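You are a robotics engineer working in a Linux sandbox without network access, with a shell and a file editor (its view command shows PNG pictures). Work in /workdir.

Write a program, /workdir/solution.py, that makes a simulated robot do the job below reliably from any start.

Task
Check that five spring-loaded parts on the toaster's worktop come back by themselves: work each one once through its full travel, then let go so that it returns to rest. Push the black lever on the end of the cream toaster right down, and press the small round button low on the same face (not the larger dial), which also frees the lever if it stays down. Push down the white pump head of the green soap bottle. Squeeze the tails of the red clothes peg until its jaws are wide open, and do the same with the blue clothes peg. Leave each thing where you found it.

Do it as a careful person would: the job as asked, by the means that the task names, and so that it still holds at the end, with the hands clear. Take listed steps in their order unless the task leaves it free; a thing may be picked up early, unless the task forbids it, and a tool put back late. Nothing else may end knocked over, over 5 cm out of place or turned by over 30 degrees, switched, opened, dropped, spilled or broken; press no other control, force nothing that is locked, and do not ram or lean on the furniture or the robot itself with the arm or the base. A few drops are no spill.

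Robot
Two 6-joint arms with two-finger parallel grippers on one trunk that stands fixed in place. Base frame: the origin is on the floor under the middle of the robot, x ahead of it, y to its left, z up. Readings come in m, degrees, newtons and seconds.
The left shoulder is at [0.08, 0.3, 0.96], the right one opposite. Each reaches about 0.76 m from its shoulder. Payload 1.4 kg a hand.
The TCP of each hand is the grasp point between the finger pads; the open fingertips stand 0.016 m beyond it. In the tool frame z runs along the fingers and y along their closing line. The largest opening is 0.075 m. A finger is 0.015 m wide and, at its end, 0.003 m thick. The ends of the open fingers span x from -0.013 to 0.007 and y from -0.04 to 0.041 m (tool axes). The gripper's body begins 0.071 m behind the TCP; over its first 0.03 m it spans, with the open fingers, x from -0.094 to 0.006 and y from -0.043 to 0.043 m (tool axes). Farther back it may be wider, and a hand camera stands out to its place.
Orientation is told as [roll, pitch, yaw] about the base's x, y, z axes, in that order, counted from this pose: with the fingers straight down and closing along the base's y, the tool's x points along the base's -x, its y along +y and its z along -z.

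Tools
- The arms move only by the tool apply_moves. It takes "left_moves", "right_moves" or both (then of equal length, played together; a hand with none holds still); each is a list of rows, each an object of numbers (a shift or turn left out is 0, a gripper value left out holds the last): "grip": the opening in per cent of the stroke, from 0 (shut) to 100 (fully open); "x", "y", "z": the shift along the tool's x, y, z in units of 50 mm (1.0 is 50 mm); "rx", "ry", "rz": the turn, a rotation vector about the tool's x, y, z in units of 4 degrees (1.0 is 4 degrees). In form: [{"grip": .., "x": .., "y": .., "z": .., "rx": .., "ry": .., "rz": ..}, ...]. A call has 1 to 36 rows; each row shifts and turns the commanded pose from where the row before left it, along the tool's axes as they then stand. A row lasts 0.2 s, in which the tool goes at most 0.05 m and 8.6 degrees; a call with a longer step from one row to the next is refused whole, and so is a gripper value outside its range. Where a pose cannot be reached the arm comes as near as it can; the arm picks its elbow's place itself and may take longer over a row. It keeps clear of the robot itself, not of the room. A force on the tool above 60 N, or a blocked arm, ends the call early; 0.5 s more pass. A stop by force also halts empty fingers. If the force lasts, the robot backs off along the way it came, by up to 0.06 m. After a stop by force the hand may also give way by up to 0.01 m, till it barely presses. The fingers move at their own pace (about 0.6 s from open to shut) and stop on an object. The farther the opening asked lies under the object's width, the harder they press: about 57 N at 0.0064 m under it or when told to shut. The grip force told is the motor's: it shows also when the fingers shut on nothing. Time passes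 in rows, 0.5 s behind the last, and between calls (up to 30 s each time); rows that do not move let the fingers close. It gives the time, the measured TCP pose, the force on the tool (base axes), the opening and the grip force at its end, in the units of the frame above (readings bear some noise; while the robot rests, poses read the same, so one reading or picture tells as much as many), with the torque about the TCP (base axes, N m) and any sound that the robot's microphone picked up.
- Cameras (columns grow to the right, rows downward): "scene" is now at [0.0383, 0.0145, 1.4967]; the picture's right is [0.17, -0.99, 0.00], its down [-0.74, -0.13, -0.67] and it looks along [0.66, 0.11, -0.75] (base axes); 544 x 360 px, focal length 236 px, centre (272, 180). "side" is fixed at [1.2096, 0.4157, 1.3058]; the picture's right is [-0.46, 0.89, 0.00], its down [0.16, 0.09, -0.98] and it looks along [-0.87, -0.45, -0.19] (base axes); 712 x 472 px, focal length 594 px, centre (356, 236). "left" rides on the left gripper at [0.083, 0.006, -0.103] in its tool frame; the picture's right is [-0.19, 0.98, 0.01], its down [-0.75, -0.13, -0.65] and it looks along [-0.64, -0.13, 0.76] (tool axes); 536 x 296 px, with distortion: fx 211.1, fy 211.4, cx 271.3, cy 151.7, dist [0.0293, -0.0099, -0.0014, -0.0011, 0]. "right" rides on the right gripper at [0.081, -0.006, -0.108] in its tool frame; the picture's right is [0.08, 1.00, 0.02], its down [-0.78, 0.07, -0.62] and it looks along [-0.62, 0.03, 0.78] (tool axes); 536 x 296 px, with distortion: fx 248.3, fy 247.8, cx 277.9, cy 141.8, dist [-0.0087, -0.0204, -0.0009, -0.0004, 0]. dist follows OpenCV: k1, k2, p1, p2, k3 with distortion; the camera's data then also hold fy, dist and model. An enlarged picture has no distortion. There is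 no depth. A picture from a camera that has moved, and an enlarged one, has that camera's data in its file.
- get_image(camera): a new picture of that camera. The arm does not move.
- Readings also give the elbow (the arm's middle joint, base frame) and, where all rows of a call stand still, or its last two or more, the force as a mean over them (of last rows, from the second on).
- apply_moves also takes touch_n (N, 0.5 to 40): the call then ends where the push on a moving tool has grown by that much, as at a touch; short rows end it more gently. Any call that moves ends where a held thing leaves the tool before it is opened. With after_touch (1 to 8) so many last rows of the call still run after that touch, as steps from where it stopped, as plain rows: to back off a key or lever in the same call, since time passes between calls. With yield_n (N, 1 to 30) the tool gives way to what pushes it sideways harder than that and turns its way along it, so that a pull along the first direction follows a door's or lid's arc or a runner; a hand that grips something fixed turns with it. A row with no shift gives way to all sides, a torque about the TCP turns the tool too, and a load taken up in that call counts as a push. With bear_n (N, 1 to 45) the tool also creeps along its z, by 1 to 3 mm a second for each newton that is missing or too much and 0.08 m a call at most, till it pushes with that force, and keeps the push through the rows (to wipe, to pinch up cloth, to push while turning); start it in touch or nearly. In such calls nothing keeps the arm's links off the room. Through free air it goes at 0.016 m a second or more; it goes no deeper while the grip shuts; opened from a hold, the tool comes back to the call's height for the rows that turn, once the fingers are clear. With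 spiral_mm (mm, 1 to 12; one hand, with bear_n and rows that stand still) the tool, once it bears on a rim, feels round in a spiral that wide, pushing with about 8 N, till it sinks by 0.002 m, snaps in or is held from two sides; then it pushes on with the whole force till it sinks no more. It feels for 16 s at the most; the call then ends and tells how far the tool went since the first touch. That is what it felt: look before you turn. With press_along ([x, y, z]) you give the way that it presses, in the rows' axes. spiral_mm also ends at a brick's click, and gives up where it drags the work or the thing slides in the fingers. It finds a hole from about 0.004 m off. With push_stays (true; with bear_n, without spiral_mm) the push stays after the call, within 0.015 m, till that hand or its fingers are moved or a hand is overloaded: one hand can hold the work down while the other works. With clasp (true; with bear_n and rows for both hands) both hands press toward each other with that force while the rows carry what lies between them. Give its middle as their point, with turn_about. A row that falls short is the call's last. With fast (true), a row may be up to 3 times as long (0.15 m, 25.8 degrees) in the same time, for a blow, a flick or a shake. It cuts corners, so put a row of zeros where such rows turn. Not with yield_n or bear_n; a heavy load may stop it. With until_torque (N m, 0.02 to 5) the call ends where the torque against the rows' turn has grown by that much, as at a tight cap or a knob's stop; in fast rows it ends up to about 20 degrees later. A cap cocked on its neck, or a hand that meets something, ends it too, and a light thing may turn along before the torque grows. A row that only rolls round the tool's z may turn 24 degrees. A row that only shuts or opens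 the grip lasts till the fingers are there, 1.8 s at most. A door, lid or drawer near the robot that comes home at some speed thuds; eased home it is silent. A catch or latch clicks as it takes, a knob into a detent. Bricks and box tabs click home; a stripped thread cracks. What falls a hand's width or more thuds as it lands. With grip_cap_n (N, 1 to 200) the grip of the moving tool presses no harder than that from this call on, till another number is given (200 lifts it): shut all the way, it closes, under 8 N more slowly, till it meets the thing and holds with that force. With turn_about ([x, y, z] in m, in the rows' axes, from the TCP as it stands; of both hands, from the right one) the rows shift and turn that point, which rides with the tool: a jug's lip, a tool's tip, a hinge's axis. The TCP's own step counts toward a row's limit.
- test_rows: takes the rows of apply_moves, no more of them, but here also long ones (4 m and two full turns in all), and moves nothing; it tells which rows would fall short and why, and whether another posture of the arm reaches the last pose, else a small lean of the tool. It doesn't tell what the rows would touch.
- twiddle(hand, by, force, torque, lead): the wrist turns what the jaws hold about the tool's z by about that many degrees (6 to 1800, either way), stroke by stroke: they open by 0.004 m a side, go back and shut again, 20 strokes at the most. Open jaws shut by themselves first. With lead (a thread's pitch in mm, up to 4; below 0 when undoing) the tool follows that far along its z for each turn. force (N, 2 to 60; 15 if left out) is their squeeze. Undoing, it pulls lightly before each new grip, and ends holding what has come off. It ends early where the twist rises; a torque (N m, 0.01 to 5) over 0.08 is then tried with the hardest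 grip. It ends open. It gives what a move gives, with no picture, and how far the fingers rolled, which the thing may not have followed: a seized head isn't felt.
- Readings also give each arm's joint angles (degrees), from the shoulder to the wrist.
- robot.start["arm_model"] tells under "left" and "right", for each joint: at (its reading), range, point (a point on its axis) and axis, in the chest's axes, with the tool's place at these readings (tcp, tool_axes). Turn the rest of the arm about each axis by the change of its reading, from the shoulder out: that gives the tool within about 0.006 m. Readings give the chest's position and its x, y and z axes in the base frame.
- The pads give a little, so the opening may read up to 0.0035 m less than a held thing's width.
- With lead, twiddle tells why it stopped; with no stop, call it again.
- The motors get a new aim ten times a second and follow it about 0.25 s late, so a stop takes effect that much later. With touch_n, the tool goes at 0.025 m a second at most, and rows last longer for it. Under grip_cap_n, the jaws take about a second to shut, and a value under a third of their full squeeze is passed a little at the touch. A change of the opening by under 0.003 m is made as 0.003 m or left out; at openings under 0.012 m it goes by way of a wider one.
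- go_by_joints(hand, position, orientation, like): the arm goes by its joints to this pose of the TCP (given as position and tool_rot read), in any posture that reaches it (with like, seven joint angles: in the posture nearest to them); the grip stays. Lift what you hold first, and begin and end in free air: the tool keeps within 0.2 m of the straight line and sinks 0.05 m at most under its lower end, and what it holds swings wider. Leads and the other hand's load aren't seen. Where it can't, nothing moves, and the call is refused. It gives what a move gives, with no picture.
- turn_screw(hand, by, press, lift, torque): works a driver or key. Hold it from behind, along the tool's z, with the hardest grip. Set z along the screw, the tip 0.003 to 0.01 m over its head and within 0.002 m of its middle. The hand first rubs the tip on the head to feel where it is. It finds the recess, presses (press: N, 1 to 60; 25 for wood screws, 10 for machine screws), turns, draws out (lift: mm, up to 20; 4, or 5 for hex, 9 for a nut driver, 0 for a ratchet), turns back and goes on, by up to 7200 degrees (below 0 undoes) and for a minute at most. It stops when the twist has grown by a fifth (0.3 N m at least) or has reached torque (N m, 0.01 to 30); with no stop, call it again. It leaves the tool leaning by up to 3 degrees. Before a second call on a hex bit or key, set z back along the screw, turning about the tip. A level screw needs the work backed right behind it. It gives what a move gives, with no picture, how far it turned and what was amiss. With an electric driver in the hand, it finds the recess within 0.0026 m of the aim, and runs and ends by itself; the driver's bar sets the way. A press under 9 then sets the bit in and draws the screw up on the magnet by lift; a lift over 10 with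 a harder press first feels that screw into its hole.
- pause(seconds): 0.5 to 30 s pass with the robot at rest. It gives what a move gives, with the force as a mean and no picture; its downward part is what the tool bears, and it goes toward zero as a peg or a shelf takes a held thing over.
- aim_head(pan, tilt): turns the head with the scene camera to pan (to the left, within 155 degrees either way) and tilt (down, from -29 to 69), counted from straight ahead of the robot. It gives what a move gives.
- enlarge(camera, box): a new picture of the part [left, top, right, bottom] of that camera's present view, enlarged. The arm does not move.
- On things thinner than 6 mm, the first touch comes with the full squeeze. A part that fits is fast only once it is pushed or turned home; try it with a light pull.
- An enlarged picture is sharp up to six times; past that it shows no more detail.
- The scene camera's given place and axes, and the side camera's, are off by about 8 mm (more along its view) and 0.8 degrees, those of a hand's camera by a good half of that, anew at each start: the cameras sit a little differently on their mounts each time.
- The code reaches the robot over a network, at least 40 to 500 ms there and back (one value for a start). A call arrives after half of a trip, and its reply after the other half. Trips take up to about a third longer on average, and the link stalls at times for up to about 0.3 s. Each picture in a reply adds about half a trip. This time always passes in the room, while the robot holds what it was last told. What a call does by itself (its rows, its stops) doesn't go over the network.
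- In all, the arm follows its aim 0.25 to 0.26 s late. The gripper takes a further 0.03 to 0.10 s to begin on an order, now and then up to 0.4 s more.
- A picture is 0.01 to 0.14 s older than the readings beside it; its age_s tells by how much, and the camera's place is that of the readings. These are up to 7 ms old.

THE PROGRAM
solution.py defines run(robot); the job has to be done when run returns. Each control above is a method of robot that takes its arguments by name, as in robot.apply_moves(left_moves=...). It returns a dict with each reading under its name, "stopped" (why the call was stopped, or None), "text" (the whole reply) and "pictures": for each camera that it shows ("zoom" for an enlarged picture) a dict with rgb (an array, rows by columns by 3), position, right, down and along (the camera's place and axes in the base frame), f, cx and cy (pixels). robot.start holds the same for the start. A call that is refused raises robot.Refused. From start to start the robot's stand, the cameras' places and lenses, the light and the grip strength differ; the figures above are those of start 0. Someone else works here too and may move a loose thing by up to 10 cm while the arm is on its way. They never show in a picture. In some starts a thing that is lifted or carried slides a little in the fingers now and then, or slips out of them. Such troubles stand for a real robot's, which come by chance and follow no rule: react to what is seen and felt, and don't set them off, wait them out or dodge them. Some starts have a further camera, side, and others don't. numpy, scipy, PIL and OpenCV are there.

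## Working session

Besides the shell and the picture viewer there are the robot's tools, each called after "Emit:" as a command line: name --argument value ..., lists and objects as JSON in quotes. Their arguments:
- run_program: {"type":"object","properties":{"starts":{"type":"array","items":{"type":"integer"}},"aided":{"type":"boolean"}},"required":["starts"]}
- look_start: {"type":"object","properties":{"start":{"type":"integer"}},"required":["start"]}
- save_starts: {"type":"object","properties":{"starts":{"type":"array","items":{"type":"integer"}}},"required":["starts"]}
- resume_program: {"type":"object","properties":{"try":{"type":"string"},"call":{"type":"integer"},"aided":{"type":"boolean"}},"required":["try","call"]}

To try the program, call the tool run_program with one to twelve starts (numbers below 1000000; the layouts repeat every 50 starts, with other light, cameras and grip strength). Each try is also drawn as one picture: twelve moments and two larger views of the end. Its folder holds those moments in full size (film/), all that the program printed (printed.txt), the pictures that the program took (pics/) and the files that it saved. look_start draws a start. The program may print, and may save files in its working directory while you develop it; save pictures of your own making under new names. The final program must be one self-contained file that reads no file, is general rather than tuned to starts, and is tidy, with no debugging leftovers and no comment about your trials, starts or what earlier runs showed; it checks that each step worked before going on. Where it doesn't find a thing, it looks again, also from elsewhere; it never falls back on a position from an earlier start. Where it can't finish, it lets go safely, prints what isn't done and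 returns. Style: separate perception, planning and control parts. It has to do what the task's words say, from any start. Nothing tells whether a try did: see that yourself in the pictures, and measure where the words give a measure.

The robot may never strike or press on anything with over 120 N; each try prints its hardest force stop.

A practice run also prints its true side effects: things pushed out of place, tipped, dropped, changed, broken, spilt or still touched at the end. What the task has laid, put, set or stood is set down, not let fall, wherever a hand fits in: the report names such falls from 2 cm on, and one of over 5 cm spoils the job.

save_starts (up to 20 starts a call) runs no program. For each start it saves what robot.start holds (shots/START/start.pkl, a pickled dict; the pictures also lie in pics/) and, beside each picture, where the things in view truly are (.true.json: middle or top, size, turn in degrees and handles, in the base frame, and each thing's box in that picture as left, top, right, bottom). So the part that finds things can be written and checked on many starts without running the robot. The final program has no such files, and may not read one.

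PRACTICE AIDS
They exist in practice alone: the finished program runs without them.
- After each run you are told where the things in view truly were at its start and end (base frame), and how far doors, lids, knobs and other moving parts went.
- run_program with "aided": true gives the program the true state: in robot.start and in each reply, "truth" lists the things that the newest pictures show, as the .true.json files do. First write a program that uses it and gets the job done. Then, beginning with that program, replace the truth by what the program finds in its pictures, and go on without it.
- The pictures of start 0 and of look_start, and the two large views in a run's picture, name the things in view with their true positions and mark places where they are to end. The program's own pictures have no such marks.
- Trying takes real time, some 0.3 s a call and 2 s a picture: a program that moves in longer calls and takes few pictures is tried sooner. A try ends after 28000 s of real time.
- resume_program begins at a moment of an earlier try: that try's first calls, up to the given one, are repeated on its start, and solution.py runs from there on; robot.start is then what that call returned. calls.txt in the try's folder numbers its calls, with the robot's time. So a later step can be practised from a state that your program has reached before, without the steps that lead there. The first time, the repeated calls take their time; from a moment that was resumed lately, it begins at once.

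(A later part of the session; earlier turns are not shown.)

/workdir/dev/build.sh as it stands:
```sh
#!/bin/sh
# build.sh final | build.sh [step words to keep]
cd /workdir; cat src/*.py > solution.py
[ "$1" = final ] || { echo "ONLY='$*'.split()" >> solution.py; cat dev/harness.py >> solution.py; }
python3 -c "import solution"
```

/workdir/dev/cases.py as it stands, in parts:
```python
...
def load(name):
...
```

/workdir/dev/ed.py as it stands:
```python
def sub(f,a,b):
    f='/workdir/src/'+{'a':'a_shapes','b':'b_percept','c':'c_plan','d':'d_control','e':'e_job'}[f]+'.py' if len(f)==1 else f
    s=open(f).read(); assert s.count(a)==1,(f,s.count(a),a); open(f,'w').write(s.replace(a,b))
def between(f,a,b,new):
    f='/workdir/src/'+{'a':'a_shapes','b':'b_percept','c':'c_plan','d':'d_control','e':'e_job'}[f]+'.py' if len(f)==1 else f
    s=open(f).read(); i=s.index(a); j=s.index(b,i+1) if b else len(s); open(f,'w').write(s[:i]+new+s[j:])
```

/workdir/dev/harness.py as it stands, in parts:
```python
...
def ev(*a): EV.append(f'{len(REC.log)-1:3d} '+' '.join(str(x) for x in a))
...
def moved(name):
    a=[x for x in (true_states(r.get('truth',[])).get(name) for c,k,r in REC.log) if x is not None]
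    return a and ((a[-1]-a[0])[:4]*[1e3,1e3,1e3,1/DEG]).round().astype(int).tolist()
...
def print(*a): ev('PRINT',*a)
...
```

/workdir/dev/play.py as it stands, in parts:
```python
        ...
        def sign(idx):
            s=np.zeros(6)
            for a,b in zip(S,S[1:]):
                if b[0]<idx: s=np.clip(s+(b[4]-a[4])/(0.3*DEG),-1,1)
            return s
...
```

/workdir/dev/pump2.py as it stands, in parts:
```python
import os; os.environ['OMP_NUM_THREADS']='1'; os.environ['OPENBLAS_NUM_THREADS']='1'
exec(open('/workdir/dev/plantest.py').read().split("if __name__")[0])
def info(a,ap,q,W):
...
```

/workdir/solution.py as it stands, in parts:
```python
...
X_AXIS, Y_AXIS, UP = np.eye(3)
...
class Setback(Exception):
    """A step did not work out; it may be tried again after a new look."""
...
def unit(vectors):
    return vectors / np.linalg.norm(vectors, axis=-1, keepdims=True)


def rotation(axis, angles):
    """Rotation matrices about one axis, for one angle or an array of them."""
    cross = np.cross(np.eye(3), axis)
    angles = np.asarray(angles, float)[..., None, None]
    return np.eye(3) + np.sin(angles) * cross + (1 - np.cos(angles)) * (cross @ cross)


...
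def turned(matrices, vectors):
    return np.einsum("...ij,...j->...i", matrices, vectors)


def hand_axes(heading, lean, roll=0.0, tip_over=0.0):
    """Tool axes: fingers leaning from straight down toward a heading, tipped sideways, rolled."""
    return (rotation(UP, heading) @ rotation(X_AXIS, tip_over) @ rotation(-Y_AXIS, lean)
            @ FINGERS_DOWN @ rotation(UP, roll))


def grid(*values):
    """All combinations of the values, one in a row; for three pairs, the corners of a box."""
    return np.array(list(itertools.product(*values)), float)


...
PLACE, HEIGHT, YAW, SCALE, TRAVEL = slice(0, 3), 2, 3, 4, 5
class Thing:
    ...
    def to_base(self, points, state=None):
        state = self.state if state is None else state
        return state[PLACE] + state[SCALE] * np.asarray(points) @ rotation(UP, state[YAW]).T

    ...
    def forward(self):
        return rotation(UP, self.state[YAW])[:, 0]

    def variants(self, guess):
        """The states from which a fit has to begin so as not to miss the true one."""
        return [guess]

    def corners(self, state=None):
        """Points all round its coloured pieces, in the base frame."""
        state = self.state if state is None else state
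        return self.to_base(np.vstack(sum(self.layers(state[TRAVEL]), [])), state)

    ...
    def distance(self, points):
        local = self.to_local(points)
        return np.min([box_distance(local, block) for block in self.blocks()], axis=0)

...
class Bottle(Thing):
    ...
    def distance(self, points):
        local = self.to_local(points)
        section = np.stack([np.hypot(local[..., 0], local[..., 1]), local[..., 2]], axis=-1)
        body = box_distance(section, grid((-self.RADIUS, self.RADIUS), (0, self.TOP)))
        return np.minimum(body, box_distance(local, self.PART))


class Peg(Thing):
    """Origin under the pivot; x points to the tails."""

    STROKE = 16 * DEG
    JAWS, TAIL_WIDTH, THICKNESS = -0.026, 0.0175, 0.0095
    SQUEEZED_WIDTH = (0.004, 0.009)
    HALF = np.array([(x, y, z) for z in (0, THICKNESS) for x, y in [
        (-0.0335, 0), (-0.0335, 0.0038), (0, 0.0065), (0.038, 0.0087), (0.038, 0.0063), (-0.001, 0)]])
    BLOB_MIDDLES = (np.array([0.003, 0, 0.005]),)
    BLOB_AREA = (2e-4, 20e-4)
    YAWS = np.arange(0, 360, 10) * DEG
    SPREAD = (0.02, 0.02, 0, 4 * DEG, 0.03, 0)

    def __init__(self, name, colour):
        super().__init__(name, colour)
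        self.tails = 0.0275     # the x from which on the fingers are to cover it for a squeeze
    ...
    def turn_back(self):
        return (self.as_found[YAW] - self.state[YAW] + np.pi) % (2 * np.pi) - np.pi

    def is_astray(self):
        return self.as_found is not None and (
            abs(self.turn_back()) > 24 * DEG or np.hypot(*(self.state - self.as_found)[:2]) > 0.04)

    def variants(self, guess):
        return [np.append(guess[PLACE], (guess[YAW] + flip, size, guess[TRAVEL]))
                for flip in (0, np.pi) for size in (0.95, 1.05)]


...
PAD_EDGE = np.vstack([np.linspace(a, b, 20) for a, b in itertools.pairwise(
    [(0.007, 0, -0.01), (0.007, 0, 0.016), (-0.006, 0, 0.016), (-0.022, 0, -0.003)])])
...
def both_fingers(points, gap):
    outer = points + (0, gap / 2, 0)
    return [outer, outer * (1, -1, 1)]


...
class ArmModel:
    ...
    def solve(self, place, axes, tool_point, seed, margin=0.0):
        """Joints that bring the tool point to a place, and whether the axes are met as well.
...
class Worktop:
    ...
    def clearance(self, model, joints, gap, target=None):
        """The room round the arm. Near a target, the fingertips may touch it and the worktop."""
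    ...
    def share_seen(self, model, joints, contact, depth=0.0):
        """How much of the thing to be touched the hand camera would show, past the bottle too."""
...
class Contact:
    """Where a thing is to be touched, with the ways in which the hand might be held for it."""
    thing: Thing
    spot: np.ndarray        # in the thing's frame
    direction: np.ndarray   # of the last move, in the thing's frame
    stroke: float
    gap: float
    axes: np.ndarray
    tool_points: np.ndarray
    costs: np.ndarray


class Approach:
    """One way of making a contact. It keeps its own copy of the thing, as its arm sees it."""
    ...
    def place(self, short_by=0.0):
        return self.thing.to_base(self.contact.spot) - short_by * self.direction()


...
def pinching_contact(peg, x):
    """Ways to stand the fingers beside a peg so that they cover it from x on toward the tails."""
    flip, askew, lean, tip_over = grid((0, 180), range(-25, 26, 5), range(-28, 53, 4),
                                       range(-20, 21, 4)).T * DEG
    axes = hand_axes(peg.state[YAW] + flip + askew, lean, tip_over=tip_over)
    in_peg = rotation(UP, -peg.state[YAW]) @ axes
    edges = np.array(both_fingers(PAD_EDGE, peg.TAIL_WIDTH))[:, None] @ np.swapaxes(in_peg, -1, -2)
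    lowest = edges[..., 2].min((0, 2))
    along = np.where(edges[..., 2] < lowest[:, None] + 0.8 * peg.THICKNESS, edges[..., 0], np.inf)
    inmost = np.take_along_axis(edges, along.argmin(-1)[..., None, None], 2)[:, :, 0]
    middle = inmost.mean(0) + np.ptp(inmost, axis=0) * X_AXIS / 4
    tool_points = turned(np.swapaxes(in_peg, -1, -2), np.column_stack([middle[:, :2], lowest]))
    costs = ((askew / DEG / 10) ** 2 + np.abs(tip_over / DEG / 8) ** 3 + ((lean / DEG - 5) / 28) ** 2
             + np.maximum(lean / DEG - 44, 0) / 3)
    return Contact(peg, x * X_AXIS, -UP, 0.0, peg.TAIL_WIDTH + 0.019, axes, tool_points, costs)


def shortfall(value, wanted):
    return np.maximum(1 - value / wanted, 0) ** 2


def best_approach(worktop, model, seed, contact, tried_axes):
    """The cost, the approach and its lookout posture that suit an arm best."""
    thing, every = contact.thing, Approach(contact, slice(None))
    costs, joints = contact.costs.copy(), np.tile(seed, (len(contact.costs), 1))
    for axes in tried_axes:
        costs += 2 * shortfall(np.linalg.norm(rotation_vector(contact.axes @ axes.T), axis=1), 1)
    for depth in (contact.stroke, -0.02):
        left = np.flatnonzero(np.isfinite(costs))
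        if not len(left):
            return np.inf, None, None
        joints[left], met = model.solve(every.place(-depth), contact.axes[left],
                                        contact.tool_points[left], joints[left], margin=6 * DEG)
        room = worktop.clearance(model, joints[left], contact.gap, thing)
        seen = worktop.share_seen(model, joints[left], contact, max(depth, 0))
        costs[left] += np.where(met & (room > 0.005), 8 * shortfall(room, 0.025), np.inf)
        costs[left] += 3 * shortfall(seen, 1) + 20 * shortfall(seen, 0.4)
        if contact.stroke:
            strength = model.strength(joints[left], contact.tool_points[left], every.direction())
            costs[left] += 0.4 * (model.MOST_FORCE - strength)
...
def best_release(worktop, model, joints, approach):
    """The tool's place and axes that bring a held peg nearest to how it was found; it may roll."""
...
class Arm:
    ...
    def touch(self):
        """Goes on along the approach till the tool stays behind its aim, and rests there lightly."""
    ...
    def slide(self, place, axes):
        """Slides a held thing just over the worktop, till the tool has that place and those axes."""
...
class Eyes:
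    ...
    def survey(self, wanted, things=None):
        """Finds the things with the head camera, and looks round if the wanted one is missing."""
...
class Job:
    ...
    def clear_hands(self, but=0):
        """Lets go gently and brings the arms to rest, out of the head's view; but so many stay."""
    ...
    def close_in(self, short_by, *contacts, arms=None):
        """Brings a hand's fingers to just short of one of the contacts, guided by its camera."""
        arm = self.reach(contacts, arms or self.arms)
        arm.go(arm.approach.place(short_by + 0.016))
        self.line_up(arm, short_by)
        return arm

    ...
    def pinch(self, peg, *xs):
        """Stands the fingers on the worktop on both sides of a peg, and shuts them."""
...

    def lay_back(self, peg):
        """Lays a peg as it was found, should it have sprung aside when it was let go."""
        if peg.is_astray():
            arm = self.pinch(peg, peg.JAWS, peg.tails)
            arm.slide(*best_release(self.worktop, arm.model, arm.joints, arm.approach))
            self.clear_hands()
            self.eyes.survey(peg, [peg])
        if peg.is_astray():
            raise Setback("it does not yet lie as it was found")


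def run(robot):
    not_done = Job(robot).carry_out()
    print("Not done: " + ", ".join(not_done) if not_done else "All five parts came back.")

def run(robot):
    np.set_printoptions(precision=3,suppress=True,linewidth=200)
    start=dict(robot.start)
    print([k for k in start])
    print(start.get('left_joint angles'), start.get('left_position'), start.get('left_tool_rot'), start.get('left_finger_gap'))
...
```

View /workdir/tmp/a.png

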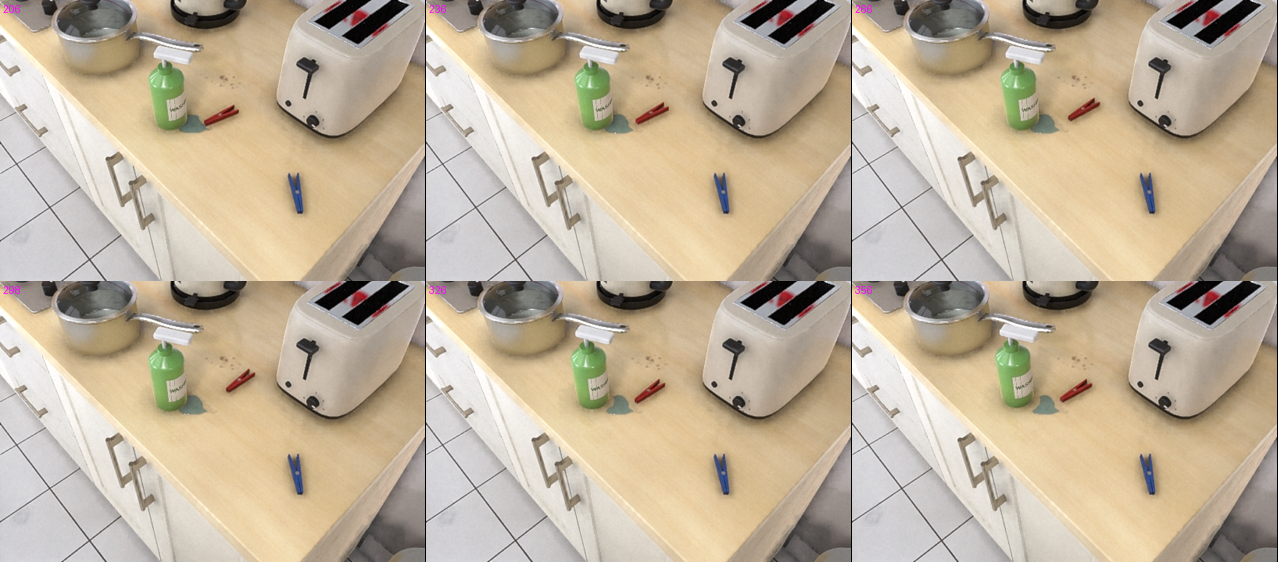

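```bash
cd /workdir && cat > /tmp/e.py <<'E'
import sys; sys.path.insert(0,'/workdir/dev')
from ed import *
sub('a','''    JAWS, TAIL_WIDTH, THICKNESS = -0.026, 0.0175, 0.0095
''','''    JAWS, TAIL_WIDTH, THICKNESS = -0.026, 0.0175, 0.0095
    SIDES = ((-0.024, 0.0046), (0.028, 0.0081))     # x and half width where it can be nudged
    SWING_RADIUS = 0.05                             # from there to the point that it then turns about
''')
between('a','    def is_astray(self):','    def variants(self, guess):\n        return [np.append','''    def is_astray(self, most_turn=20 * DEG):
        return self.as_found is not None and (
            abs(self.turn_back()) > most_turn or np.hypot(*(self.state - self.as_found)[:2]) > 0.04)

''')
sub('c','''    costs: np.ndarray

''','''    costs: np.ndarray
    sweep: np.ndarray = None    # a level move that follows the touch, in the base frame

''')
sub('c','''def shortfall(value, wanted):''','''def nudging_contact(peg, x, half_width):
    """Ways to stand the shut fingers beside a peg's end, and sweep it round to where it pointed."""
    swing, outward, play = rotation(UP, peg.turn_back()), np.sign(x) * X_AXIS, 0.008
    push = np.sign(peg.turn_back()) * np.cross(UP, outward)
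    heading, lean, roll = grid(range(-70, 71, 10), range(0, 51, 5), range(-60, 61, 15)).T * DEG
    axes = hand_axes(heading, lean, roll)
    in_peg = rotation(UP, -peg.state[YAW]) @ axes
    edges = np.vstack(both_fingers(PAD_EDGE, 0.006)) @ np.swapaxes(in_peg, -1, -2)
    lowest = edges[..., 2].min(1, keepdims=True)
    ahead = np.where(edges[..., 2] < lowest + 0.7 * peg.THICKNESS, edges @ swing @ push, -np.inf)
    leading = edges[range(len(axes)), ahead.argmax(1)]
    tool_points = turned(np.swapaxes(in_peg, -1, -2), np.hstack([leading[:, :2], lowest]))
    centre = x * X_AXIS - peg.SWING_RADIUS * outward
    off_place = np.linalg.norm(peg.to_base(centre) - peg.to_base(centre, peg.as_found))
    costs = (lean / DEG / 30) ** 2 + (roll / DEG / 45) ** 2 + (off_place / 0.02) ** 2
    costs[((edges - leading[:, None]) @ push > play - 0.004).any(1, where=np.isfinite(ahead))] = np.inf
    sweep = play * push + peg.SWING_RADIUS * (swing @ outward - outward)
    return Contact(peg, x * X_AXIS - (half_width + play) * push, -UP, 0.0, 0.0, axes, tool_points,
                   costs, rotation(UP, peg.state[YAW]) @ sweep)


def shortfall(value, wanted):''')
sub('c','''    for depth in (contact.stroke, -0.02):
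''','''    swept = [] if contact.sweep is None else [(0, contact.sweep)]
    for depth, aside in swept + [(contact.stroke, 0), (-0.02, 0)]:
''')
sub('c','model.solve(every.place(-depth), contact.axes[left],','model.solve(every.place(-depth) + aside, contact.axes[left],')
between('e','    def lay_back(self, peg):','def run(robot):','''    def lay_back(self, peg):
        """Lays a peg as it was found, should the grip have turned it or should it have sprung aside."""
        if not peg.is_astray():
            return
        self.strokes += 1
        if peg.is_astray(most_turn=45 * DEG):
            arm = self.pinch(peg, peg.JAWS, peg.tails)
            arm.slide(*best_release(self.worktop, arm.model, arm.joints, arm.approach))
        else:
            arm = self.close_in(0.014, *[nudging_contact(peg, *side) for side in peg.SIDES])
            arm.touch()
            arm.slide(arm.approach.place(-arm.depth()) + arm.approach.contact.sweep, arm.approach.axes)
        self.clear_hands()
        self.eyes.survey(peg, [peg])
        if peg.is_astray():
            raise Setback("it does not yet lie as it was found")


''')
E
python3 /tmp/e.py && sh dev/build.sh final && cat > dev/nudgeplan.py <<'E'
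import sys,pickle,numpy as np,time
sys.path.insert(0,'/workdir')
import solution as S
DEG=S.DEG
T=pickle.load(open('tmp/layouts.pkl','rb')); start=pickle.load(open('shots/0/start.pkl','rb'))
class R0: pass
def one(seed):
    g=np.random.default_rng(seed); r=R0(); r.start=start; J=S.Job(r); W=J.worktop
    t=T[g.choice(list(T))]['toaster'].copy(); W.toaster.state=t; W.height=t[2]
    box={'soap bottle':([-.231,.149,-150],[-.12,.262,-35]),'red peg':([-.225,.04,-60],[-.093,.135,60]),'blue peg':([-.22,-.12,-60],[-.093,.02,60])}
    while True:
        for th in W.things[1:]:
            x=g.uniform(*box[th.name]); th.state=np.r_[W.toaster.to_base([x[0],x[1],0]),t[3]+x[2]*DEG,1,0]
        if W.bottle.distance(W.pegs[0].corners()).min()>0.015 and W.pegs[1].distance(W.pegs[0].corners()).min()>0.02: break
    p=W.pegs[0]; c=S.pinching_contact(p,.0275)
    cost,ap,q,a=min([(*S.best_approach(W,a.model,a.rest,c,[]),a) for a in J.arms],key=lambda p:p[0])
    if not np.isfinite(cost): return [99,seed,'none',p.state[[0,1,3]].round(3).tolist(),W.bottle.state[:2].round(3).tolist()]
    qe,_=a.model.solve(ap.place(),ap.axes,ap.tool_point,q); p.as_found=p.state.copy()
    _,R=S.best_release(W,a.model,qe,ap)
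    f=np.cross(R[:,1],S.UP); left=np.arcsin(np.cross(p.forward(),S.unit(f*(f@p.forward())))[2])
    info=[abs(round(left/DEG)),seed,round(float(cost),1),p.state[[0,1,3]].round(3).tolist()]
    if abs(left)>12*DEG:
        p.state=p.state+[0,0,0,left+np.sign(left)*6*DEG,0,0]
        cost,ap,q,a=min([(*S.best_approach(W,a.model,a.rest,S.nudging_contact(p,*s),[]),a) for a in J.arms for s in p.SIDES],key=lambda p:p[0])
        info+=['nudge',round(float(cost),1)]
        if np.isfinite(cost):
            qe,_=a.model.solve(ap.place()+np.outer([0,1],ap.contact.sweep),np.array([ap.axes]*2),ap.tool_point,q)
            info+=[a.side,ap.contact.spot.round(3),(1e3*W.clearance(a.model,qe,0,p)).round(),W.share_seen(a.model,qe,ap.contact).round(2)]
    return info
if __name__=='__main__':
    from multiprocessing import Pool
    A=sorted(Pool(2).map(one,range(150)),key=lambda x:-x[0])
    for x in A[:22]: print(*x)
E
time python3 dev/nudgeplan.py
```

```text
99 142 none [0.668, 0.019, -1.46] [0.682, 0.154]
16 48 23.3 [0.625, -0.001, -0.684] nudge 3.6 left [-0.024 -0.013  0.   ] [25. 25.] [0.95 0.79]
13 70 6.0 [0.545, -0.0, -1.363] nudge 2.4 right [-0.024 -0.013  0.   ] [31. 23.] [0.96 0.98]
13 73 5.8 [0.523, 0.002, -1.424] nudge 1.7 left [-0.024 -0.013  0.   ] [38. 28.] [0.85 0.98]
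13 82 17.9 [0.573, 0.09, -1.329] nudge 2.8 left [ 0.028 -0.016  0.   ] [32. 21.] [0.75 0.85]
13 85 10.4 [0.609, 0.038, -1.313] nudge 3.5 left [-0.024 -0.013  0.   ] [30. 28.] [0.61 0.83]
12 47 18.6 [0.584, -0.057, -1.518] nudge 2.5 right [-0.024 -0.013  0.   ] [31. 28.] [0.95 0.98]
11 27 11.7 [0.659, -0.016, -1.864]
9 65 4.7 [0.546, 0.033, -1.161]
8 68 6.3 [0.574, 0.047, -1.455]
8 146 5.4 [0.54, -0.007, -1.528]
8 147 3.2 [0.517, -0.046, -1.71]
7 0 6.7 [0.562, 0.115, -0.44]
7 61 8.3 [0.549, 0.091, 0.328]
6 44 6.7 [0.531, 0.109, -1.456]
6 95 2.5 [0.495, 0.102, -1.407]
5 123 25.6 [0.609, 0.066, -0.618]
5 127 11.7 [0.512, 0.073, 0.212]
5 130 3.4 [0.566, 0.022, -1.795]
5 141 21.2 [0.524, 0.132, -0.958]
4 32 19.2 [0.569, 0.071, 0.262]
4 96 3.1 [0.549, -0.004, -1.673]
real	2m31.740s
user	4m48.916s
sys	0m6.761s
```

```bash
cd /workdir && sh dev/build.sh place && cat >> solution.py <<'E'

_lb=Job.lay_back
def lay_back(s,peg):
    if peg.as_found is None:
        sign=1 if int(abs(peg.state[0])*1e4)%2 else -1
        peg.as_found=peg.state+[0,0,0,sign*(26 if 'red' in peg.name else 42)*DEG,0,0]
    ev('FAKE',peg.name,'turn wanted',round(peg.turn_back()/DEG))
    try: _lb(s,peg)
    finally: ev('FAKE left',round(peg.turn_back()/DEG),moved(peg.name))
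Job.lay_back=lay_back
E
```

```text
(no output)
```

Emit:
run_program --starts '[676613,558281,46871,254669,205]' --aided true

```text
start 676613: the program ran to its end; ended at 79 s after 59 calls; force stops 0; side effects: none; picture: runs/102_start676613/film.png
truly, at the start (base frame, m): toaster lever middle [0.639, -0.238, 1.036], slid to -0.0 (shut 0.0, open 0.076); washing-up liquid pump head middle [0.579, 0.068, 1.074], slid to -0.0 (shut 0.0, open 0.016); seventh clothes peg jaw middle [0.587, -0.01, 0.915], turned to -0.0 degrees (shut 0.0, open 16.0); ninth clothes peg jaw middle [0.412, -0.142, 0.915], turned to -0.0 degrees (shut 0.0, open 16.0); clothes peg middle [0.412, -0.133, 0.915], turned 91.0 degrees; toaster browning dial middle [0.542, -0.179, 0.948], turned to 100.0 degrees (shut 0.0, open 250.0); washing-up liquid pump middle [0.584, 0.085, 0.978], turned -18.0 degrees; clothes peg middle [0.596, -0.01, 0.915], turned 7.0 degrees; toaster middle [0.66, -0.26, 1.005], turned -137.0 degrees; saucepan middle [0.759, 0.18, 0.959], turned -115.0 degrees; saucepan lid middle [0.795, 0.255, 1.025], turned -115.0 degrees
truly, at the end (base frame, m): toaster lever middle [0.639, -0.238, 1.036], slid to -0.0 (shut 0.0, open 0.076); toaster cancel button middle [0.588, -0.14, 0.948], slid to -0.0 (shut 0.0, open 0.002); washing-up liquid pump head middle [0.579, 0.068, 1.074], slid to -0.0 (shut 0.0, open 0.016); seventh clothes peg jaw middle [0.601, -0.007, 0.915], turned to -0.0 degrees (shut 0.0, open 16.0); ninth clothes peg jaw middle [0.422, -0.16, 0.915], turned to -0.0 degrees (shut 0.0, open 16.0); clothes peg middle [0.419, -0.152, 0.915], turned 117.0 degrees; toaster browning dial middle [0.542, -0.179, 0.948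], turned to 100.0 degrees (shut 0.0, open 250.0); toaster middle [0.66, -0.26, 1.005], turned -137.0 degrees; washing-up liquid pump middle [0.584, 0.085, 0.978], turned -18.0 degrees; hood isolator switch middle [0.681, -0.486, 1.206], turned to 0.0 degrees (shut 0.0, open 50.0); fridge isolator switch middle [0.71, -0.458, 1.206], turned to 0.0 degrees (shut 0.0, open 50.0); oven isolator switch middle [0.739, -0.431, 1.206], turned to 0.0 degrees (shut 0.0, open 50.0); dishwasher isolator switch middle [0.768, -0.403, 1.206], turned to 0.0 degrees (shut 0.0, open 50.0)
truly, parts that move: toaster lever slides from 0 (shut) to 76 (open) mm: -0 at the start, -0 to -0 on the way, -0 at the end; washing-up liquid pump head slides from 0 (shut) to 16 (open) mm: -0 at the start, -0 to -0 on the way, -0 at the end; seventh clothes peg jaw turns from 0 (shut) to 16 (open) degrees: -0 at the start, -0 to -0 on the way, -0 at the end; ninth clothes peg jaw turns from 0 (shut) to 16 (open) degrees: -0 at the start, -0 to -0 on the way, -0 at the end; toaster browning dial turns from 0 (shut) to 250 (open) degrees: 100 at the start, 100 to 100 on the way, 100 at the end; hood isolator switch turns from 0 (shut) to 50 (open) degrees: 0 at the start, 0 to 0 on the way, 0 at the end; fridge isolator switch turns from 0 (shut) to 50 (open) degrees: 0 at the start, 0 to 0 on the way, 0 at the end; oven isolator switch turns from 0 (shut) to 50 (open) degrees: 0 at the start, 0 to 0 on the way, 0 at the end

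start 558281: the program ran to its end; ended at 93 s after 61 calls; force stops 0; side effects: none; picture: runs/102_start558281/film.png
truly, at the start (base frame, m): toaster lever middle [0.654, -0.116, 1.033], slid to -0.0 (shut 0.0, open 0.076); washing-up liquid pump head middle [0.499, 0.215, 1.07], slid to -0.0 (shut 0.0, open 0.016); seventh clothes peg jaw middle [0.453, 0.115, 0.912], turned to -0.0 degrees (shut 0.0, open 16.0); ninth clothes peg jaw middle [0.442, -0.002, 0.912], turned to -0.0 degrees (shut 0.0, open 16.0); washing-up liquid pump middle [0.503, 0.233, 0.974], turned -12.0 degrees; clothes peg middle [0.462, 0.116, 0.912], turned 12.0 degrees; toaster browning dial middle [0.55, -0.073, 0.944], turned to 100.0 degrees (shut 0.0, open 250.0); clothes peg middle [0.443, 0.008, 0.912], turned 88.0 degrees; toaster middle [0.679, -0.136, 1.001], turned -128.0 degrees; baking cupboard right door middle [0.394, 0.114, 0.505], turned to 0.0 degrees (shut 0.0, open 100.0)
truly, at the end (base frame, m): toaster lever middle [0.654, -0.116, 1.033], slid to -0.0 (shut 0.0, open 0.076); toaster cancel button middle [0.59, -0.028, 0.944], slid to -0.0 (shut 0.0, open 0.002); washing-up liquid pump head middle [0.499, 0.215, 1.07], slid to -0.0 (shut 0.0, open 0.016); seventh clothes peg jaw middle [0.439, 0.117, 0.912], turned to -0.0 degrees (shut 0.0, open 16.0); ninth clothes peg jaw middle [0.452, 0.019, 0.912], turned to -0.0 degrees (shut 0.0, open 16.0); washing-up liquid pump middle [0.503, 0.233, 0.974], turned -12.0 degrees; clothes peg middle [0.448, 0.116, 0.912], turned -5.0 degrees; toaster browning dial middle [0.55, -0.073, 0.944], turned to 100.0 degrees (shut 0.0, open 250.0); clothes peg middle [0.457, 0.027, 0.912],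 turned 62.0 degrees; toaster middle [0.679, -0.136, 1.001], turned -128.0 degrees; hood isolator switch middle [0.733, -0.356, 1.202], turned to 0.0 degrees (shut 0.0, open 50.0); fridge isolator switch middle [0.758, -0.324, 1.202], turned to 0.0 degrees (shut 0.0, open 50.0); saucepan middle [0.741, 0.327, 0.955], turned -124.0 degrees; saucepan lid middle [0.787, 0.396, 1.022], turned -124.0 degrees
truly, parts that move: toaster lever slides from 0 (shut) to 76 (open) mm: -0 at the start, -0 to -0 on the way, -0 at the end; washing-up liquid pump head slides from 0 (shut) to 16 (open) mm: -0 at the start, -0 to -0 on the way, -0 at the end; seventh clothes peg jaw turns from 0 (shut) to 16 (open) degrees: -0 at the start, -0 to -0 on the way, -0 at the end; ninth clothes peg jaw turns from 0 (shut) to 16 (open) degrees: -0 at the start, -0 to -0 on the way, -0 at the end; toaster browning dial turns from 0 (shut) to 250 (open) degrees: 100 at the start, 100 to 100 on the way, 100 at the end; baking cupboard right door turns from 0 (shut) to 100 (open) degrees: 0 at the start, 0 to 0 on the way, 0 at the end; hood isolator switch turns from 0 (shut) to 50 (open) degrees: 0 at the start, 0 to 0 on the way, 0 at the end; fridge isolator switch turns from 0 (shut) to 50 (open) degrees: 0 at the start, 0 to 0 on the way, 0 at the end

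start 46871: the program ran to its end; ended at 86 s after 60 calls; force stops 0; side effects: none; picture: runs/102_start46871/film.png
truly, at the start (base frame, m): toaster lever middle [0.654, -0.197, 1.027], slid to -0.0 (shut 0.0, open 0.076); washing-up liquid pump head middle [0.644, 0.136, 1.065], slid to -0.0 (shut 0.0, open 0.016); seventh clothes peg jaw middle [0.515, 0.057, 0.906], turned to -0.0 degrees (shut 0.0, open 16.0); ninth clothes peg jaw middle [0.496, -0.011, 0.906], turned to -0.0 degrees (shut 0.0, open 16.0); toaster browning dial middle [0.56, -0.133, 0.939], turned to 100.0 degrees (shut 0.0, open 250.0); clothes peg middle [0.52, 0.066, 0.906], turned 66.0 degrees; toaster middle [0.674, -0.22, 0.996], turned -139.0 degrees; clothes peg middle [0.5, -0.003, 0.906], turned 66.0 degrees; washing-up liquid pump middle [0.662, 0.133, 0.969], turned -100.0 degrees; baking cupboard right door middle [0.444, 0.081, 0.5], turned to 0.0 degrees (shut 0.0, open 100.0); hood isolator switch middle [0.684, -0.447, 1.197], turned to 0.0 degrees (shut 0.0, open 50.0)
truly, at the end (base frame, m): toaster lever middle [0.654, -0.197, 1.027], slid to -0.0 (shut 0.0, open 0.076); washing-up liquid pump head middle [0.644, 0.136, 1.065], slid to -0.0 (shut 0.0, open 0.016); seventh clothes peg jaw middle [0.515, 0.044, 0.906], turned to -0.0 degrees (shut 0.0, open 16.0); ninth clothes peg jaw middle [0.476, -0.027, 0.906], turned to -0.0 degrees (shut 0.0, open 16.0); toaster browning dial middle [0.56, -0.133, 0.939], turned to 100.0 degrees (shut 0.0, open 250.0); toaster middle [0.674, -0.22, 0.996], turned -139.0 degrees; hood isolator switch middle [0.684, -0.447, 1.197], turned to 0.0 degrees (shut 0.0, open 50.0); clothes peg middle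 [0.517, 0.053, 0.906], turned 85.0 degrees; fridge isolator switch middle [0.714, -0.421, 1.197], turned to 0.0 degrees (shut 0.0, open 50.0); clothes peg middle [0.484, -0.022, 0.906], turned 38.0 degrees; washing-up liquid pump middle [0.662, 0.133, 0.969], turned -100.0 degrees; oven isolator switch middle [0.745, -0.394, 1.197], turned to 0.0 degrees (shut 0.0, open 50.0)
truly, parts that move: toaster lever slides from 0 (shut) to 76 (open) mm: -0 at the start, -0 to -0 on the way, -0 at the end; washing-up liquid pump head slides from 0 (shut) to 16 (open) mm: -0 at the start, -0 to -0 on the way, -0 at the end; seventh clothes peg jaw turns from 0 (shut) to 16 (open) degrees: -0 at the start, -0 to -0 on the way, -0 at the end; ninth clothes peg jaw turns from 0 (shut) to 16 (open) degrees: -0 at the start, -0 to -0 on the way, -0 at the end; toaster browning dial turns from 0 (shut) to 250 (open) degrees: 100 at the start, 100 to 100 on the way, 100 at the end; baking cupboard right door turns from 0 (shut) to 100 (open) degrees: 0 at the start, 0 to 0 on the way, 0 at the end; hood isolator switch turns from 0 (shut) to 50 (open) degrees: 0 at the start, 0 to 0 on the way, 0 at the end; fridge isolator switch turns from 0 (shut) to 50 (open) degrees: 0 at the start, 0 to 0 on the way, 0 at the end

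start 254669: the program ran to its end; ended at 86 s after 63 calls; force stops 0; side effects: none; picture: runs/102_start254669/film.png
truly, at the start (base frame, m): toaster lever middle [0.648, -0.18, 1.034], slid to -0.0 (shut 0.0, open 0.076); washing-up liquid pump head middle [0.543, 0.157, 1.072], slid to -0.0 (shut 0.0, open 0.016); seventh clothes peg jaw middle [0.575, 0.059, 0.913], turned to -0.0 degrees (shut 0.0, open 16.0); ninth clothes peg jaw middle [0.471, -0.026, 0.913], turned to -0.0 degrees (shut 0.0, open 16.0); washing-up liquid pump middle [0.561, 0.16, 0.975], turned -80.0 degrees; toaster browning dial middle [0.551, -0.12, 0.946], turned to 100.0 degrees (shut 0.0, open 250.0); clothes peg middle [0.47, -0.017, 0.913], turned 102.0 degrees; clothes peg middle [0.576, 0.068, 0.913], turned 88.0 degrees; toaster middle [0.669, -0.202, 1.003], turned -137.0 degrees; baking cupboard right door middle [0.427, 0.09, 0.507], turned to 0.0 degrees (shut 0.0, open 100.0); saucepan middle [0.773, 0.257, 0.957], turned -168.0 degrees; hood isolator switch middle [0.687, -0.428, 1.204], turned to 0.0 degrees (shut 0.0, open 50.0)
truly, at the end (base frame, m): toaster lever middle [0.648, -0.18, 1.034], slid to -0.0 (shut 0.0, open 0.076); toaster cancel button middle [0.598, -0.082, 0.946], slid to -0.0 (shut 0.0, open 0.002); washing-up liquid pump head middle [0.543, 0.157, 1.072], slid to -0.0 (shut 0.0, open 0.016); seventh clothes peg jaw middle [0.579, 0.049, 0.913], turned to -0.0 degrees (shut 0.0, open 16.0); ninth clothes peg jaw middle [0.473, -0.005, 0.913], turned to -0.0 degrees (shut 0.0, open 16.0); washing-up liquid pump middle [0.561, 0.16, 0.975], turned -80.0 degrees; toaster browning dial middle [0.551, -0.12, 0.946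], turned to 100.0 degrees (shut 0.0, open 250.0); toaster middle [0.669, -0.202, 1.003], turned -137.0 degrees; hood isolator switch middle [0.687, -0.428, 1.204], turned to 0.0 degrees (shut 0.0, open 50.0); clothes peg middle [0.476, 0.003, 0.913], turned 74.0 degrees; fridge isolator switch middle [0.717, -0.401, 1.204], turned to 0.0 degrees (shut 0.0, open 50.0); clothes peg middle [0.578, 0.057, 0.913], turned 104.0 degrees; oven isolator switch middle [0.746, -0.374, 1.204], turned to 0.0 degrees (shut 0.0, open 50.0); dishwasher isolator switch middle [0.775, -0.347, 1.204], turned to 0.0 degrees (shut 0.0, open 50.0)
truly, parts that move: toaster lever slides from 0 (shut) to 76 (open) mm: -0 at the start, -0 to -0 on the way, -0 at the end; washing-up liquid pump head slides from 0 (shut) to 16 (open) mm: -0 at the start, -0 to -0 on the way, -0 at the end; seventh clothes peg jaw turns from 0 (shut) to 16 (open) degrees: -0 at the start, -0 to -0 on the way, -0 at the end; ninth clothes peg jaw turns from 0 (shut) to 16 (open) degrees: -0 at the start, -0 to -0 on the way, -0 at the end; toaster browning dial turns from 0 (shut) to 250 (open) degrees: 100 at the start, 100 to 100 on the way, 100 at the end; baking cupboard right door turns from 0 (shut) to 100 (open) degrees: 0 at the start, 0 to 0 on the way, 0 at the end; hood isolator switch turns from 0 (shut) to 50 (open) degrees: 0 at the start, 0 to 0 on the way, 0 at the end; fridge isolator switch turns from 0 (shut) to 50 (open) degrees: 0 at the start, 0 to 0 on the way, 0 at the end

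start 205: the program ran to its end; ended at 89 s after 61 calls; force stops 0; side effects: none; picture: runs/102_start205/film.png
truly, at the start (base frame, m): toaster lever middle [0.703, -0.239, 1.045], slid to -0.0 (shut 0.0, open 0.076); washing-up liquid pump head middle [0.671, 0.048, 1.082], slid to -0.0 (shut 0.0, open 0.016); seventh clothes peg jaw middle [0.573, 0.001, 0.923], turned to -0.0 degrees (shut 0.0, open 16.0); ninth clothes peg jaw middle [0.513, -0.049, 0.923], turned to -0.0 degrees (shut 0.0, open 16.0); toaster browning dial middle [0.612, -0.172, 0.956], turned to 100.0 degrees (shut 0.0, open 250.0); clothes peg middle [0.522, -0.047, 0.923], turned 14.0 degrees; clothes peg middle [0.581, 0.005, 0.923], turned 37.0 degrees; toaster middle [0.723, -0.264, 1.013], turned -141.0 degrees; washing-up liquid pump middle [0.684, 0.06, 0.986], turned -48.0 degrees
truly, at the end (base frame, m): toaster lever middle [0.703, -0.239, 1.045], slid to -0.0 (shut 0.0, open 0.076); washing-up liquid pump head middle [0.671, 0.048, 1.082], slid to -0.0 (shut 0.0, open 0.016); seventh clothes peg jaw middle [0.585, 0.008, 0.923], turned to -0.0 degrees (shut 0.0, open 16.0); ninth clothes peg jaw middle [0.489, -0.044, 0.923], turned to -0.0 degrees (shut 0.0, open 16.0); toaster browning dial middle [0.612, -0.172, 0.956], turned to 100.0 degrees (shut 0.0, open 250.0); clothes peg middle [0.497, -0.046, 0.923], turned -8.0 degrees; toaster middle [0.723, -0.264, 1.013], turned -141.0 degrees; hood isolator switch middle [0.724, -0.49, 1.214], turned to 0.0 degrees (shut 0.0, open 50.0); clothes peg middle [0.594, 0.01, 0.923], turned 16.0 degrees; washing-up liquid pump middle [0.684, 0.06, 0.986], turned -48.0 degrees; fridge isolator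 switch middle [0.756, -0.465, 1.214], turned to 0.0 degrees (shut 0.0, open 50.0)
truly, parts that move: toaster lever slides from 0 (shut) to 76 (open) mm: -0 at the start, -0 to -0 on the way, -0 at the end; washing-up liquid pump head slides from 0 (shut) to 16 (open) mm: -0 at the start, -0 to -0 on the way, -0 at the end; seventh clothes peg jaw turns from 0 (shut) to 16 (open) degrees: -0 at the start, -0 to -0 on the way, -0 at the end; ninth clothes peg jaw turns from 0 (shut) to 16 (open) degrees: -0 at the start, -0 to -0 on the way, -0 at the end; toaster browning dial turns from 0 (shut) to 250 (open) degrees: 100 at the start, 100 to 100 on the way, 100 at the end; hood isolator switch turns from 0 (shut) to 50 (open) degrees: 0 at the start, 0 to 0 on the way, 0 at the end; fridge isolator switch turns from 0 (shut) to 50 (open) degrees: 0 at the start, 0 to 0 on the way, 0 at the end; toaster cancel button slides from 0 (shut) to 2 (open) mm: -0 at the start, -0 to -0 on the way, -0 at the end
```

```bash
cd /workdir && cp solution.py dev/fake_test.py && cp solution_final_v13.py solution.py && for d in runs/102_*; do echo $d; grep "FAKE\|slide\|PRINT\|Trace\|bear 2.5" $d/events.txt | cut -c1-130; done
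```

```text
runs/102_start205
 15 FAKE red peg turn wanted -26
 29 bear 2.5 rel [-1.3, 0.2, -3.8] F [-4.8, 3.8, 0.8] [-0.0, -0.0, -0.0, -0.0, -0.0] [0, 0, 0, 0]
 30 grip slide rel [3.0, 29.2, -2.7] tipover -10 askew -63 [-0.0, -0.0, -0.0, -0.0, -0.0] [13, 6, 0, -21]
 36 FAKE left -4 [13, 6, 0, -21]
 41 FAKE blue peg turn wanted -42
 54 bear 2.5 rel [-0.9, -0.6, -2.3] F [1.6, 0.9, 3.7] [-0.0, -0.0, -0.0, -0.0, -0.0] [0, 0, 0, 0]
 55 grip slide rel [-13.2, -38.5, 3.4] tipover 0 askew -86 [-0.0, -0.0, -0.0, -0.0, -0.0] [-23, 4, 0, -21]
 61 FAKE left -20 [-24, 4, 0, -22]
 61 PRINT All five parts came back.
runs/102_start254669
 15 FAKE red peg turn wanted 26
 30 bear 2.5 rel [-1.2, -0.0, -4.6] F [-3.9, 2.7, 0.7] [-0.0, -0.0, -0.0, -0.0, -0.0] [0, 0, 0, 0]
 31 grip slide rel [3.8, -30.0, -3.0] tipover 10 askew 0 [-0.0, -0.0, -0.0, -0.0, -0.0] [3, -11, 0, 16]
 37 FAKE left 10 [3, -11, 0, 16]
 42 FAKE blue peg turn wanted -42
 56 bear 2.5 rel [-0.3, 1.6, -2.5] F [1.3, 1.3, 3.6] [-0.0, -0.0, -0.0, -0.0, -0.0] [0, 0, 0, 0]
 57 grip slide rel [11.3, 40.9, -1.1] tipover -5 askew -71 [-0.0, -0.0, -0.0, -0.0, -0.0] [4, 22, 0, -28]
 63 FAKE left -14 [4, 22, 0, -28]
 63 PRINT All five parts came back.
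runs/102_start46871
 15 FAKE red peg turn wanted 26
 28 bear 2.5 rel [-0.2, -0.6, -5.0] F [-5.0, 3.0, 1.7] [-0.0, -0.0, -0.0, -0.0, -0.0] [0, 0, 0, 0]
 29 grip slide rel [4.4, -30.4, -2.3] tipover -5 askew -68 [-0.0, -0.0, -0.0, -0.0, -0.0] [-2, -14, 0, 19]
 35 FAKE left 7 [-2, -14, 0, 19]
 40 FAKE blue peg turn wanted -42
 53 bear 2.5 rel [-1.2, 0.5, -3.2] F [-5.6, -3.5, 1.3] [-0.0, -0.0, -0.0, -0.0, -0.0] [0, 0, 0, 0]
 54 grip slide rel [-11.5, -40.2, -1.0] tipover -7 askew -76 [-0.0, -0.0, -0.0, -0.0, -0.0] [-16, -17, 0, -27]
 60 FAKE left -14 [-17, -18, 0, -28]
 60 PRINT All five parts came back.
runs/102_start558281
 15 FAKE red peg turn wanted -26
 28 bear 2.5 rel [-0.2, -1.0, -3.6] F [-3.7, 1.1, 1.5] [-0.0, -0.0, -0.0, -0.0, -0.0] [0, 0, 0, 0]
 29 grip slide rel [-3.6, -28.6, -1.8] tipover 0 askew -57 [-0.0, -0.0, -0.0, -0.0, -0.0] [-12, 1, 0, -15]
 35 FAKE left -9 [-14, 1, 0, -17]
 40 FAKE blue peg turn wanted -42
 54 bear 2.5 rel [-0.5, -0.9, -6.2] F [-0.1, 0.6, 1.4] [-0.0, -0.0, -0.0, -0.0, -0.0] [0, 0, 0, 0]
 55 grip slide rel [13.3, 39.1, -4.8] tipover 5 askew 80 [-0.0, -0.0, -0.0, -0.0, -0.0] [12, 21, 0, -26]
 61 FAKE left -16 [12, 21, 0, -26]
 61 PRINT All five parts came back.
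runs/102_start676613
 15 FAKE red peg turn wanted 26
 27 bear 2.5 rel [-1.2, -0.0, -0.6] F [-0.1, -0.2, 3.5] [-0.0, -0.0, -0.0, -0.0, -0.0] [0, 0, 0, 0]
 28 grip slide rel [-5.6, 27.3, 1.2] tipover 0 askew -79 [-0.0, -0.0, -0.0, -0.0, -0.0] [13, 4, 0, 22]
 34 FAKE left 4 [13, 4, 0, 23]
 39 FAKE blue peg turn wanted 42
 52 bear 2.5 rel [0.0, -0.2, 2.0] F [-3.5, -2.5, 2.9] [-0.0, -0.0, -0.0, -0.0, -0.0] [0, 0, 0, 0]
 53 grip slide rel [12.2, -39.1, 1.4] tipover 0 askew -69 [-0.0, -0.0, -0.0, -0.0, -0.0] [9, -19, 0, 26]
 59 FAKE left 15 [9, -19, 0, 26]
 59 PRINT All five parts came back.
```

```bash
cd /workdir && python3 - <<'E'
import sys; sys.path.insert(0,'/workdir/dev')
from ed import *
sub('a','SWING_RADIUS = 0.05                             #','SWING_RADIUS = 0.066                            #')
E
mkdir -p /tmp/w && cat src/*.py > /tmp/w/solution.py && sed -i 's/range(-25, 26, 5), range(-28, 53, 4)/range(-40, 41, 5), range(-28, 53, 4)/' /tmp/w/solution.py && sed "s#sys.path.insert(0,'/workdir')#sys.path.insert(0,'/tmp/w')#; s/range(150)/[142,48,82,47,123,141,32,27]/" dev/nudgeplan.py > /tmp/w/np.py && python3 /tmp/w/np.py; python3 - <<'E'
import pickle,numpy as np
T=pickle.load(open('/workdir/tmp/layouts.pkl','rb'))
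P=sorted([(round(float(v[k][0]),3),round(float(v[k][1]),3),round(float(np.degrees(v[k][3])))) for v in T.values() for k in('red peg','blue peg') if k in v],reverse=True)
print(len(T),len(P),P[:12])
E
```

```text
99 142 none [0.668, 0.019, -1.46] [0.682, 0.154]
16 48 23.3 [0.625, -0.001, -0.684] nudge 4.1 left [-0.024 -0.013  0.   ] [25. 25.] [0.95 0.71]
13 82 17.9 [0.573, 0.09, -1.329] nudge 3.3 left [ 0.028 -0.016  0.   ] [35. 22.] [0.76 0.92]
12 47 18.6 [0.584, -0.057, -1.518] nudge 2.8 right [-0.024 -0.013  0.   ] [31. 28.] [0.95 0.98]
11 27 11.7 [0.659, -0.016, -1.864]
5 123 25.6 [0.609, 0.066, -0.618]
5 141 21.2 [0.524, 0.132, -0.958]
4 32 19.2 [0.569, 0.071, 0.262]
68 135 [(0.591, -0.008, -83), (0.588, 0.079, -79), (0.585, 0.093, -1), (0.583, 0.02, -37), (0.576, 0.004, -53), (0.575, 0.018, -56), (0.575, 0.018, -56), (0.574, 0.064, -1), (0.574, -0.025, -18), (0.574, -0.025, -18), (0.573, 0.006, -22), (0.565, 0.014, -15)]
```

```bash
cd /workdir && python3 - <<'E'
import sys; sys.path.insert(0,'/workdir/dev')
from ed import *
between('c','def nudging_contact(','def shortfall(','''def nudging_contact(peg, x, half_width):
    """Ways to stand the shut fingers beside a peg's end, and sweep it round to where it pointed."""
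    swing, outward, play = rotation(UP, peg.turn_back()), np.sign(x) * X_AXIS, 0.008
    push = np.sign(peg.turn_back()) * np.cross(UP, outward)
    heading, lean, roll = grid(range(-70, 71, 10), range(0, 51, 5), range(-60, 61, 15)).T * DEG
    axes = hand_axes(heading, lean, roll)
    in_peg = rotation(UP, -peg.state[YAW]) @ axes
    edges = np.vstack(both_fingers(PAD_EDGE, 0.006)) @ np.swapaxes(in_peg, -1, -2)
    lowest = edges[..., 2].min(1, keepdims=True)
    beside = edges[..., 2] < lowest + 0.7 * peg.THICKNESS
    leading = edges[range(len(axes)), np.where(beside, edges @ swing @ push, -np.inf).argmax(1)]
    tool_points = turned(np.swapaxes(in_peg, -1, -2), np.hstack([leading[:, :2], lowest]))
    may_land_on_peg = (beside & ((edges - leading[:, None]) @ push > play / 2)).any(1)
    centre = x * X_AXIS - peg.SWING_RADIUS * outward
    off_place = np.linalg.norm(peg.to_base(centre) - peg.to_base(centre, peg.as_found))
    costs = (lean / DEG / 30) ** 2 + (roll / DEG / 45) ** 2 + (off_place / 0.02) ** 2
    sweep = play * push + peg.SWING_RADIUS * (swing @ outward - outward)
    return Contact(peg, x * X_AXIS - (half_width + play) * push, -UP, 0.0, 0.0, axes, tool_points,
                   np.where(may_land_on_peg, np.inf, costs), rotation(UP, peg.state[YAW]) @ sweep)


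''')
E
sh dev/build.sh final && cp solution.py solution_final_v14.py && rm -rf src_v14 && cp -r src src_v14 && awk '{ if (length($0)>105) print FILENAME": "FNR": "length($0) }' solution.py; python3 -m pyflakes solution.py 2>&1 | head; md5sum solution.py
python3 - <<'E'
import random,glob
used={int(p.split('start')[-1]) for p in glob.glob('/workdir/runs/*_start*')}|{int(p.split('/')[-1]) for p in glob.glob('/workdir/shots/*')}
r=random.SystemRandom(); L=[x for x in (r.randrange(1000,1000000) for _ in range(24)) if x not in used]
print(L); open('/workdir/dev/final_starts.txt','a').write('v14 '+str(L)+'\n')
E
```

```text
python3.13: No module named pyflakes
c12e7ce856c27698c02ce9b27573632c  solution.py
[72733, 833479, 302903, 32169, 408526, 552762, 844359, 227925, 341396, 892177, 175823, 686606, 946693, 683466, 522687, 885477, 974336, 418625, 820409, 308217, 458495, 811424, 293166, 992954]
```

Emit:
run_program --starts '[676613]'

```text
start 676613: the program ran to its end; ended at 294 s after 210 calls; force stops 0; side effects: none; picture: runs/103_start676613/film.png
truly, at the start (base frame, m): toaster lever middle [0.639, -0.238, 1.036], slid to -0.0 (shut 0.0, open 0.076); washing-up liquid pump head middle [0.579, 0.068, 1.074], slid to -0.0 (shut 0.0, open 0.016); seventh clothes peg jaw middle [0.587, -0.01, 0.915], turned to -0.0 degrees (shut 0.0, open 16.0); ninth clothes peg jaw middle [0.412, -0.142, 0.915], turned to -0.0 degrees (shut 0.0, open 16.0); clothes peg middle [0.412, -0.133, 0.915], turned 91.0 degrees; toaster browning dial middle [0.542, -0.179, 0.948], turned to 100.0 degrees (shut 0.0, open 250.0); washing-up liquid pump middle [0.584, 0.085, 0.978], turned -18.0 degrees; clothes peg middle [0.596, -0.01, 0.915], turned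 7.0 degrees; toaster middle [0.66, -0.26, 1.005], turned -137.0 degrees; saucepan middle [0.759, 0.18, 0.959], turned -115.0 degrees; saucepan lid middle [0.795, 0.255, 1.025], turned -115.0 degrees
truly, at the end (base frame, m): toaster lever middle [0.639, -0.238, 1.036], slid to -0.0 (shut 0.0, open 0.076); toaster cancel button middle [0.588, -0.14, 0.948], slid to -0.0 (shut 0.0, open 0.002); washing-up liquid pump head middle [0.579, 0.068, 1.074], slid to -0.0 (shut 0.0, open 0.016); seventh clothes peg jaw middle [0.617, -0.016, 0.915], turned to -0.0 degrees (shut 0.0, open 16.0); ninth clothes peg jaw middle [0.413, -0.144, 0.915], turned to -0.0 degrees (shut 0.0, open 16.0); clothes peg middle [0.414, -0.135, 0.915], turned 91.0 degrees; toaster browning dial middle [0.542, -0.179, 0.948], turned to 100.0 degrees (shut 0.0, open 250.0); toaster middle [0.661, -0.26, 1.005], turned -137.0 degrees; washing-up liquid pump middle [0.584, 0.085, 0.978], turned -18.0 degrees; hood isolator switch middle [0.681, -0.486, 1.206], turned to 0.0 degrees (shut 0.0, open 50.0); fridge isolator switch middle [0.71, -0.458, 1.206], turned to 0.0 degrees (shut 0.0, open 50.0); oven isolator switch middle [0.739, -0.431, 1.206], turned to 0.0 degrees (shut 0.0, open 50.0)
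truly, parts that move: toaster lever slides from 0 (shut) to 76 (open) mm: -0 at the start, -0 to 76 on the way, -0 at the end; washing-up liquid pump head slides from 0 (shut) to 16 (open) mm: -0 at the start, -0 to 16 on the way, -0 at the end; seventh clothes peg jaw turns from 0 (shut) to 16 (open) degrees: -0 at the start, -0 to 16 on the way, -0 at the end; ninth clothes peg jaw turns from 0 (shut) to 16 (open) degrees: -0 at the start, -0 to 16 on the way, -0 at the end; toaster browning dial turns from 0 (shut) to 250 (open) degrees: 100 at the start, 100 to 100 on the way, 100 at the end; hood isolator switch turns from 0 (shut) to 50 (open) degrees: 0 at the start, 0 to 0 on the way, 0 at the end; fridge isolator switch turns from 0 (shut) to 50 (open) degrees: 0 at the start, 0 to 0 on the way, 0 at the end; oven isolator switch turns from 0 (shut) to 50 (open) degrees: 0 at the start, 0 to 0 on the way, 0 at the end
All five parts came back.
```

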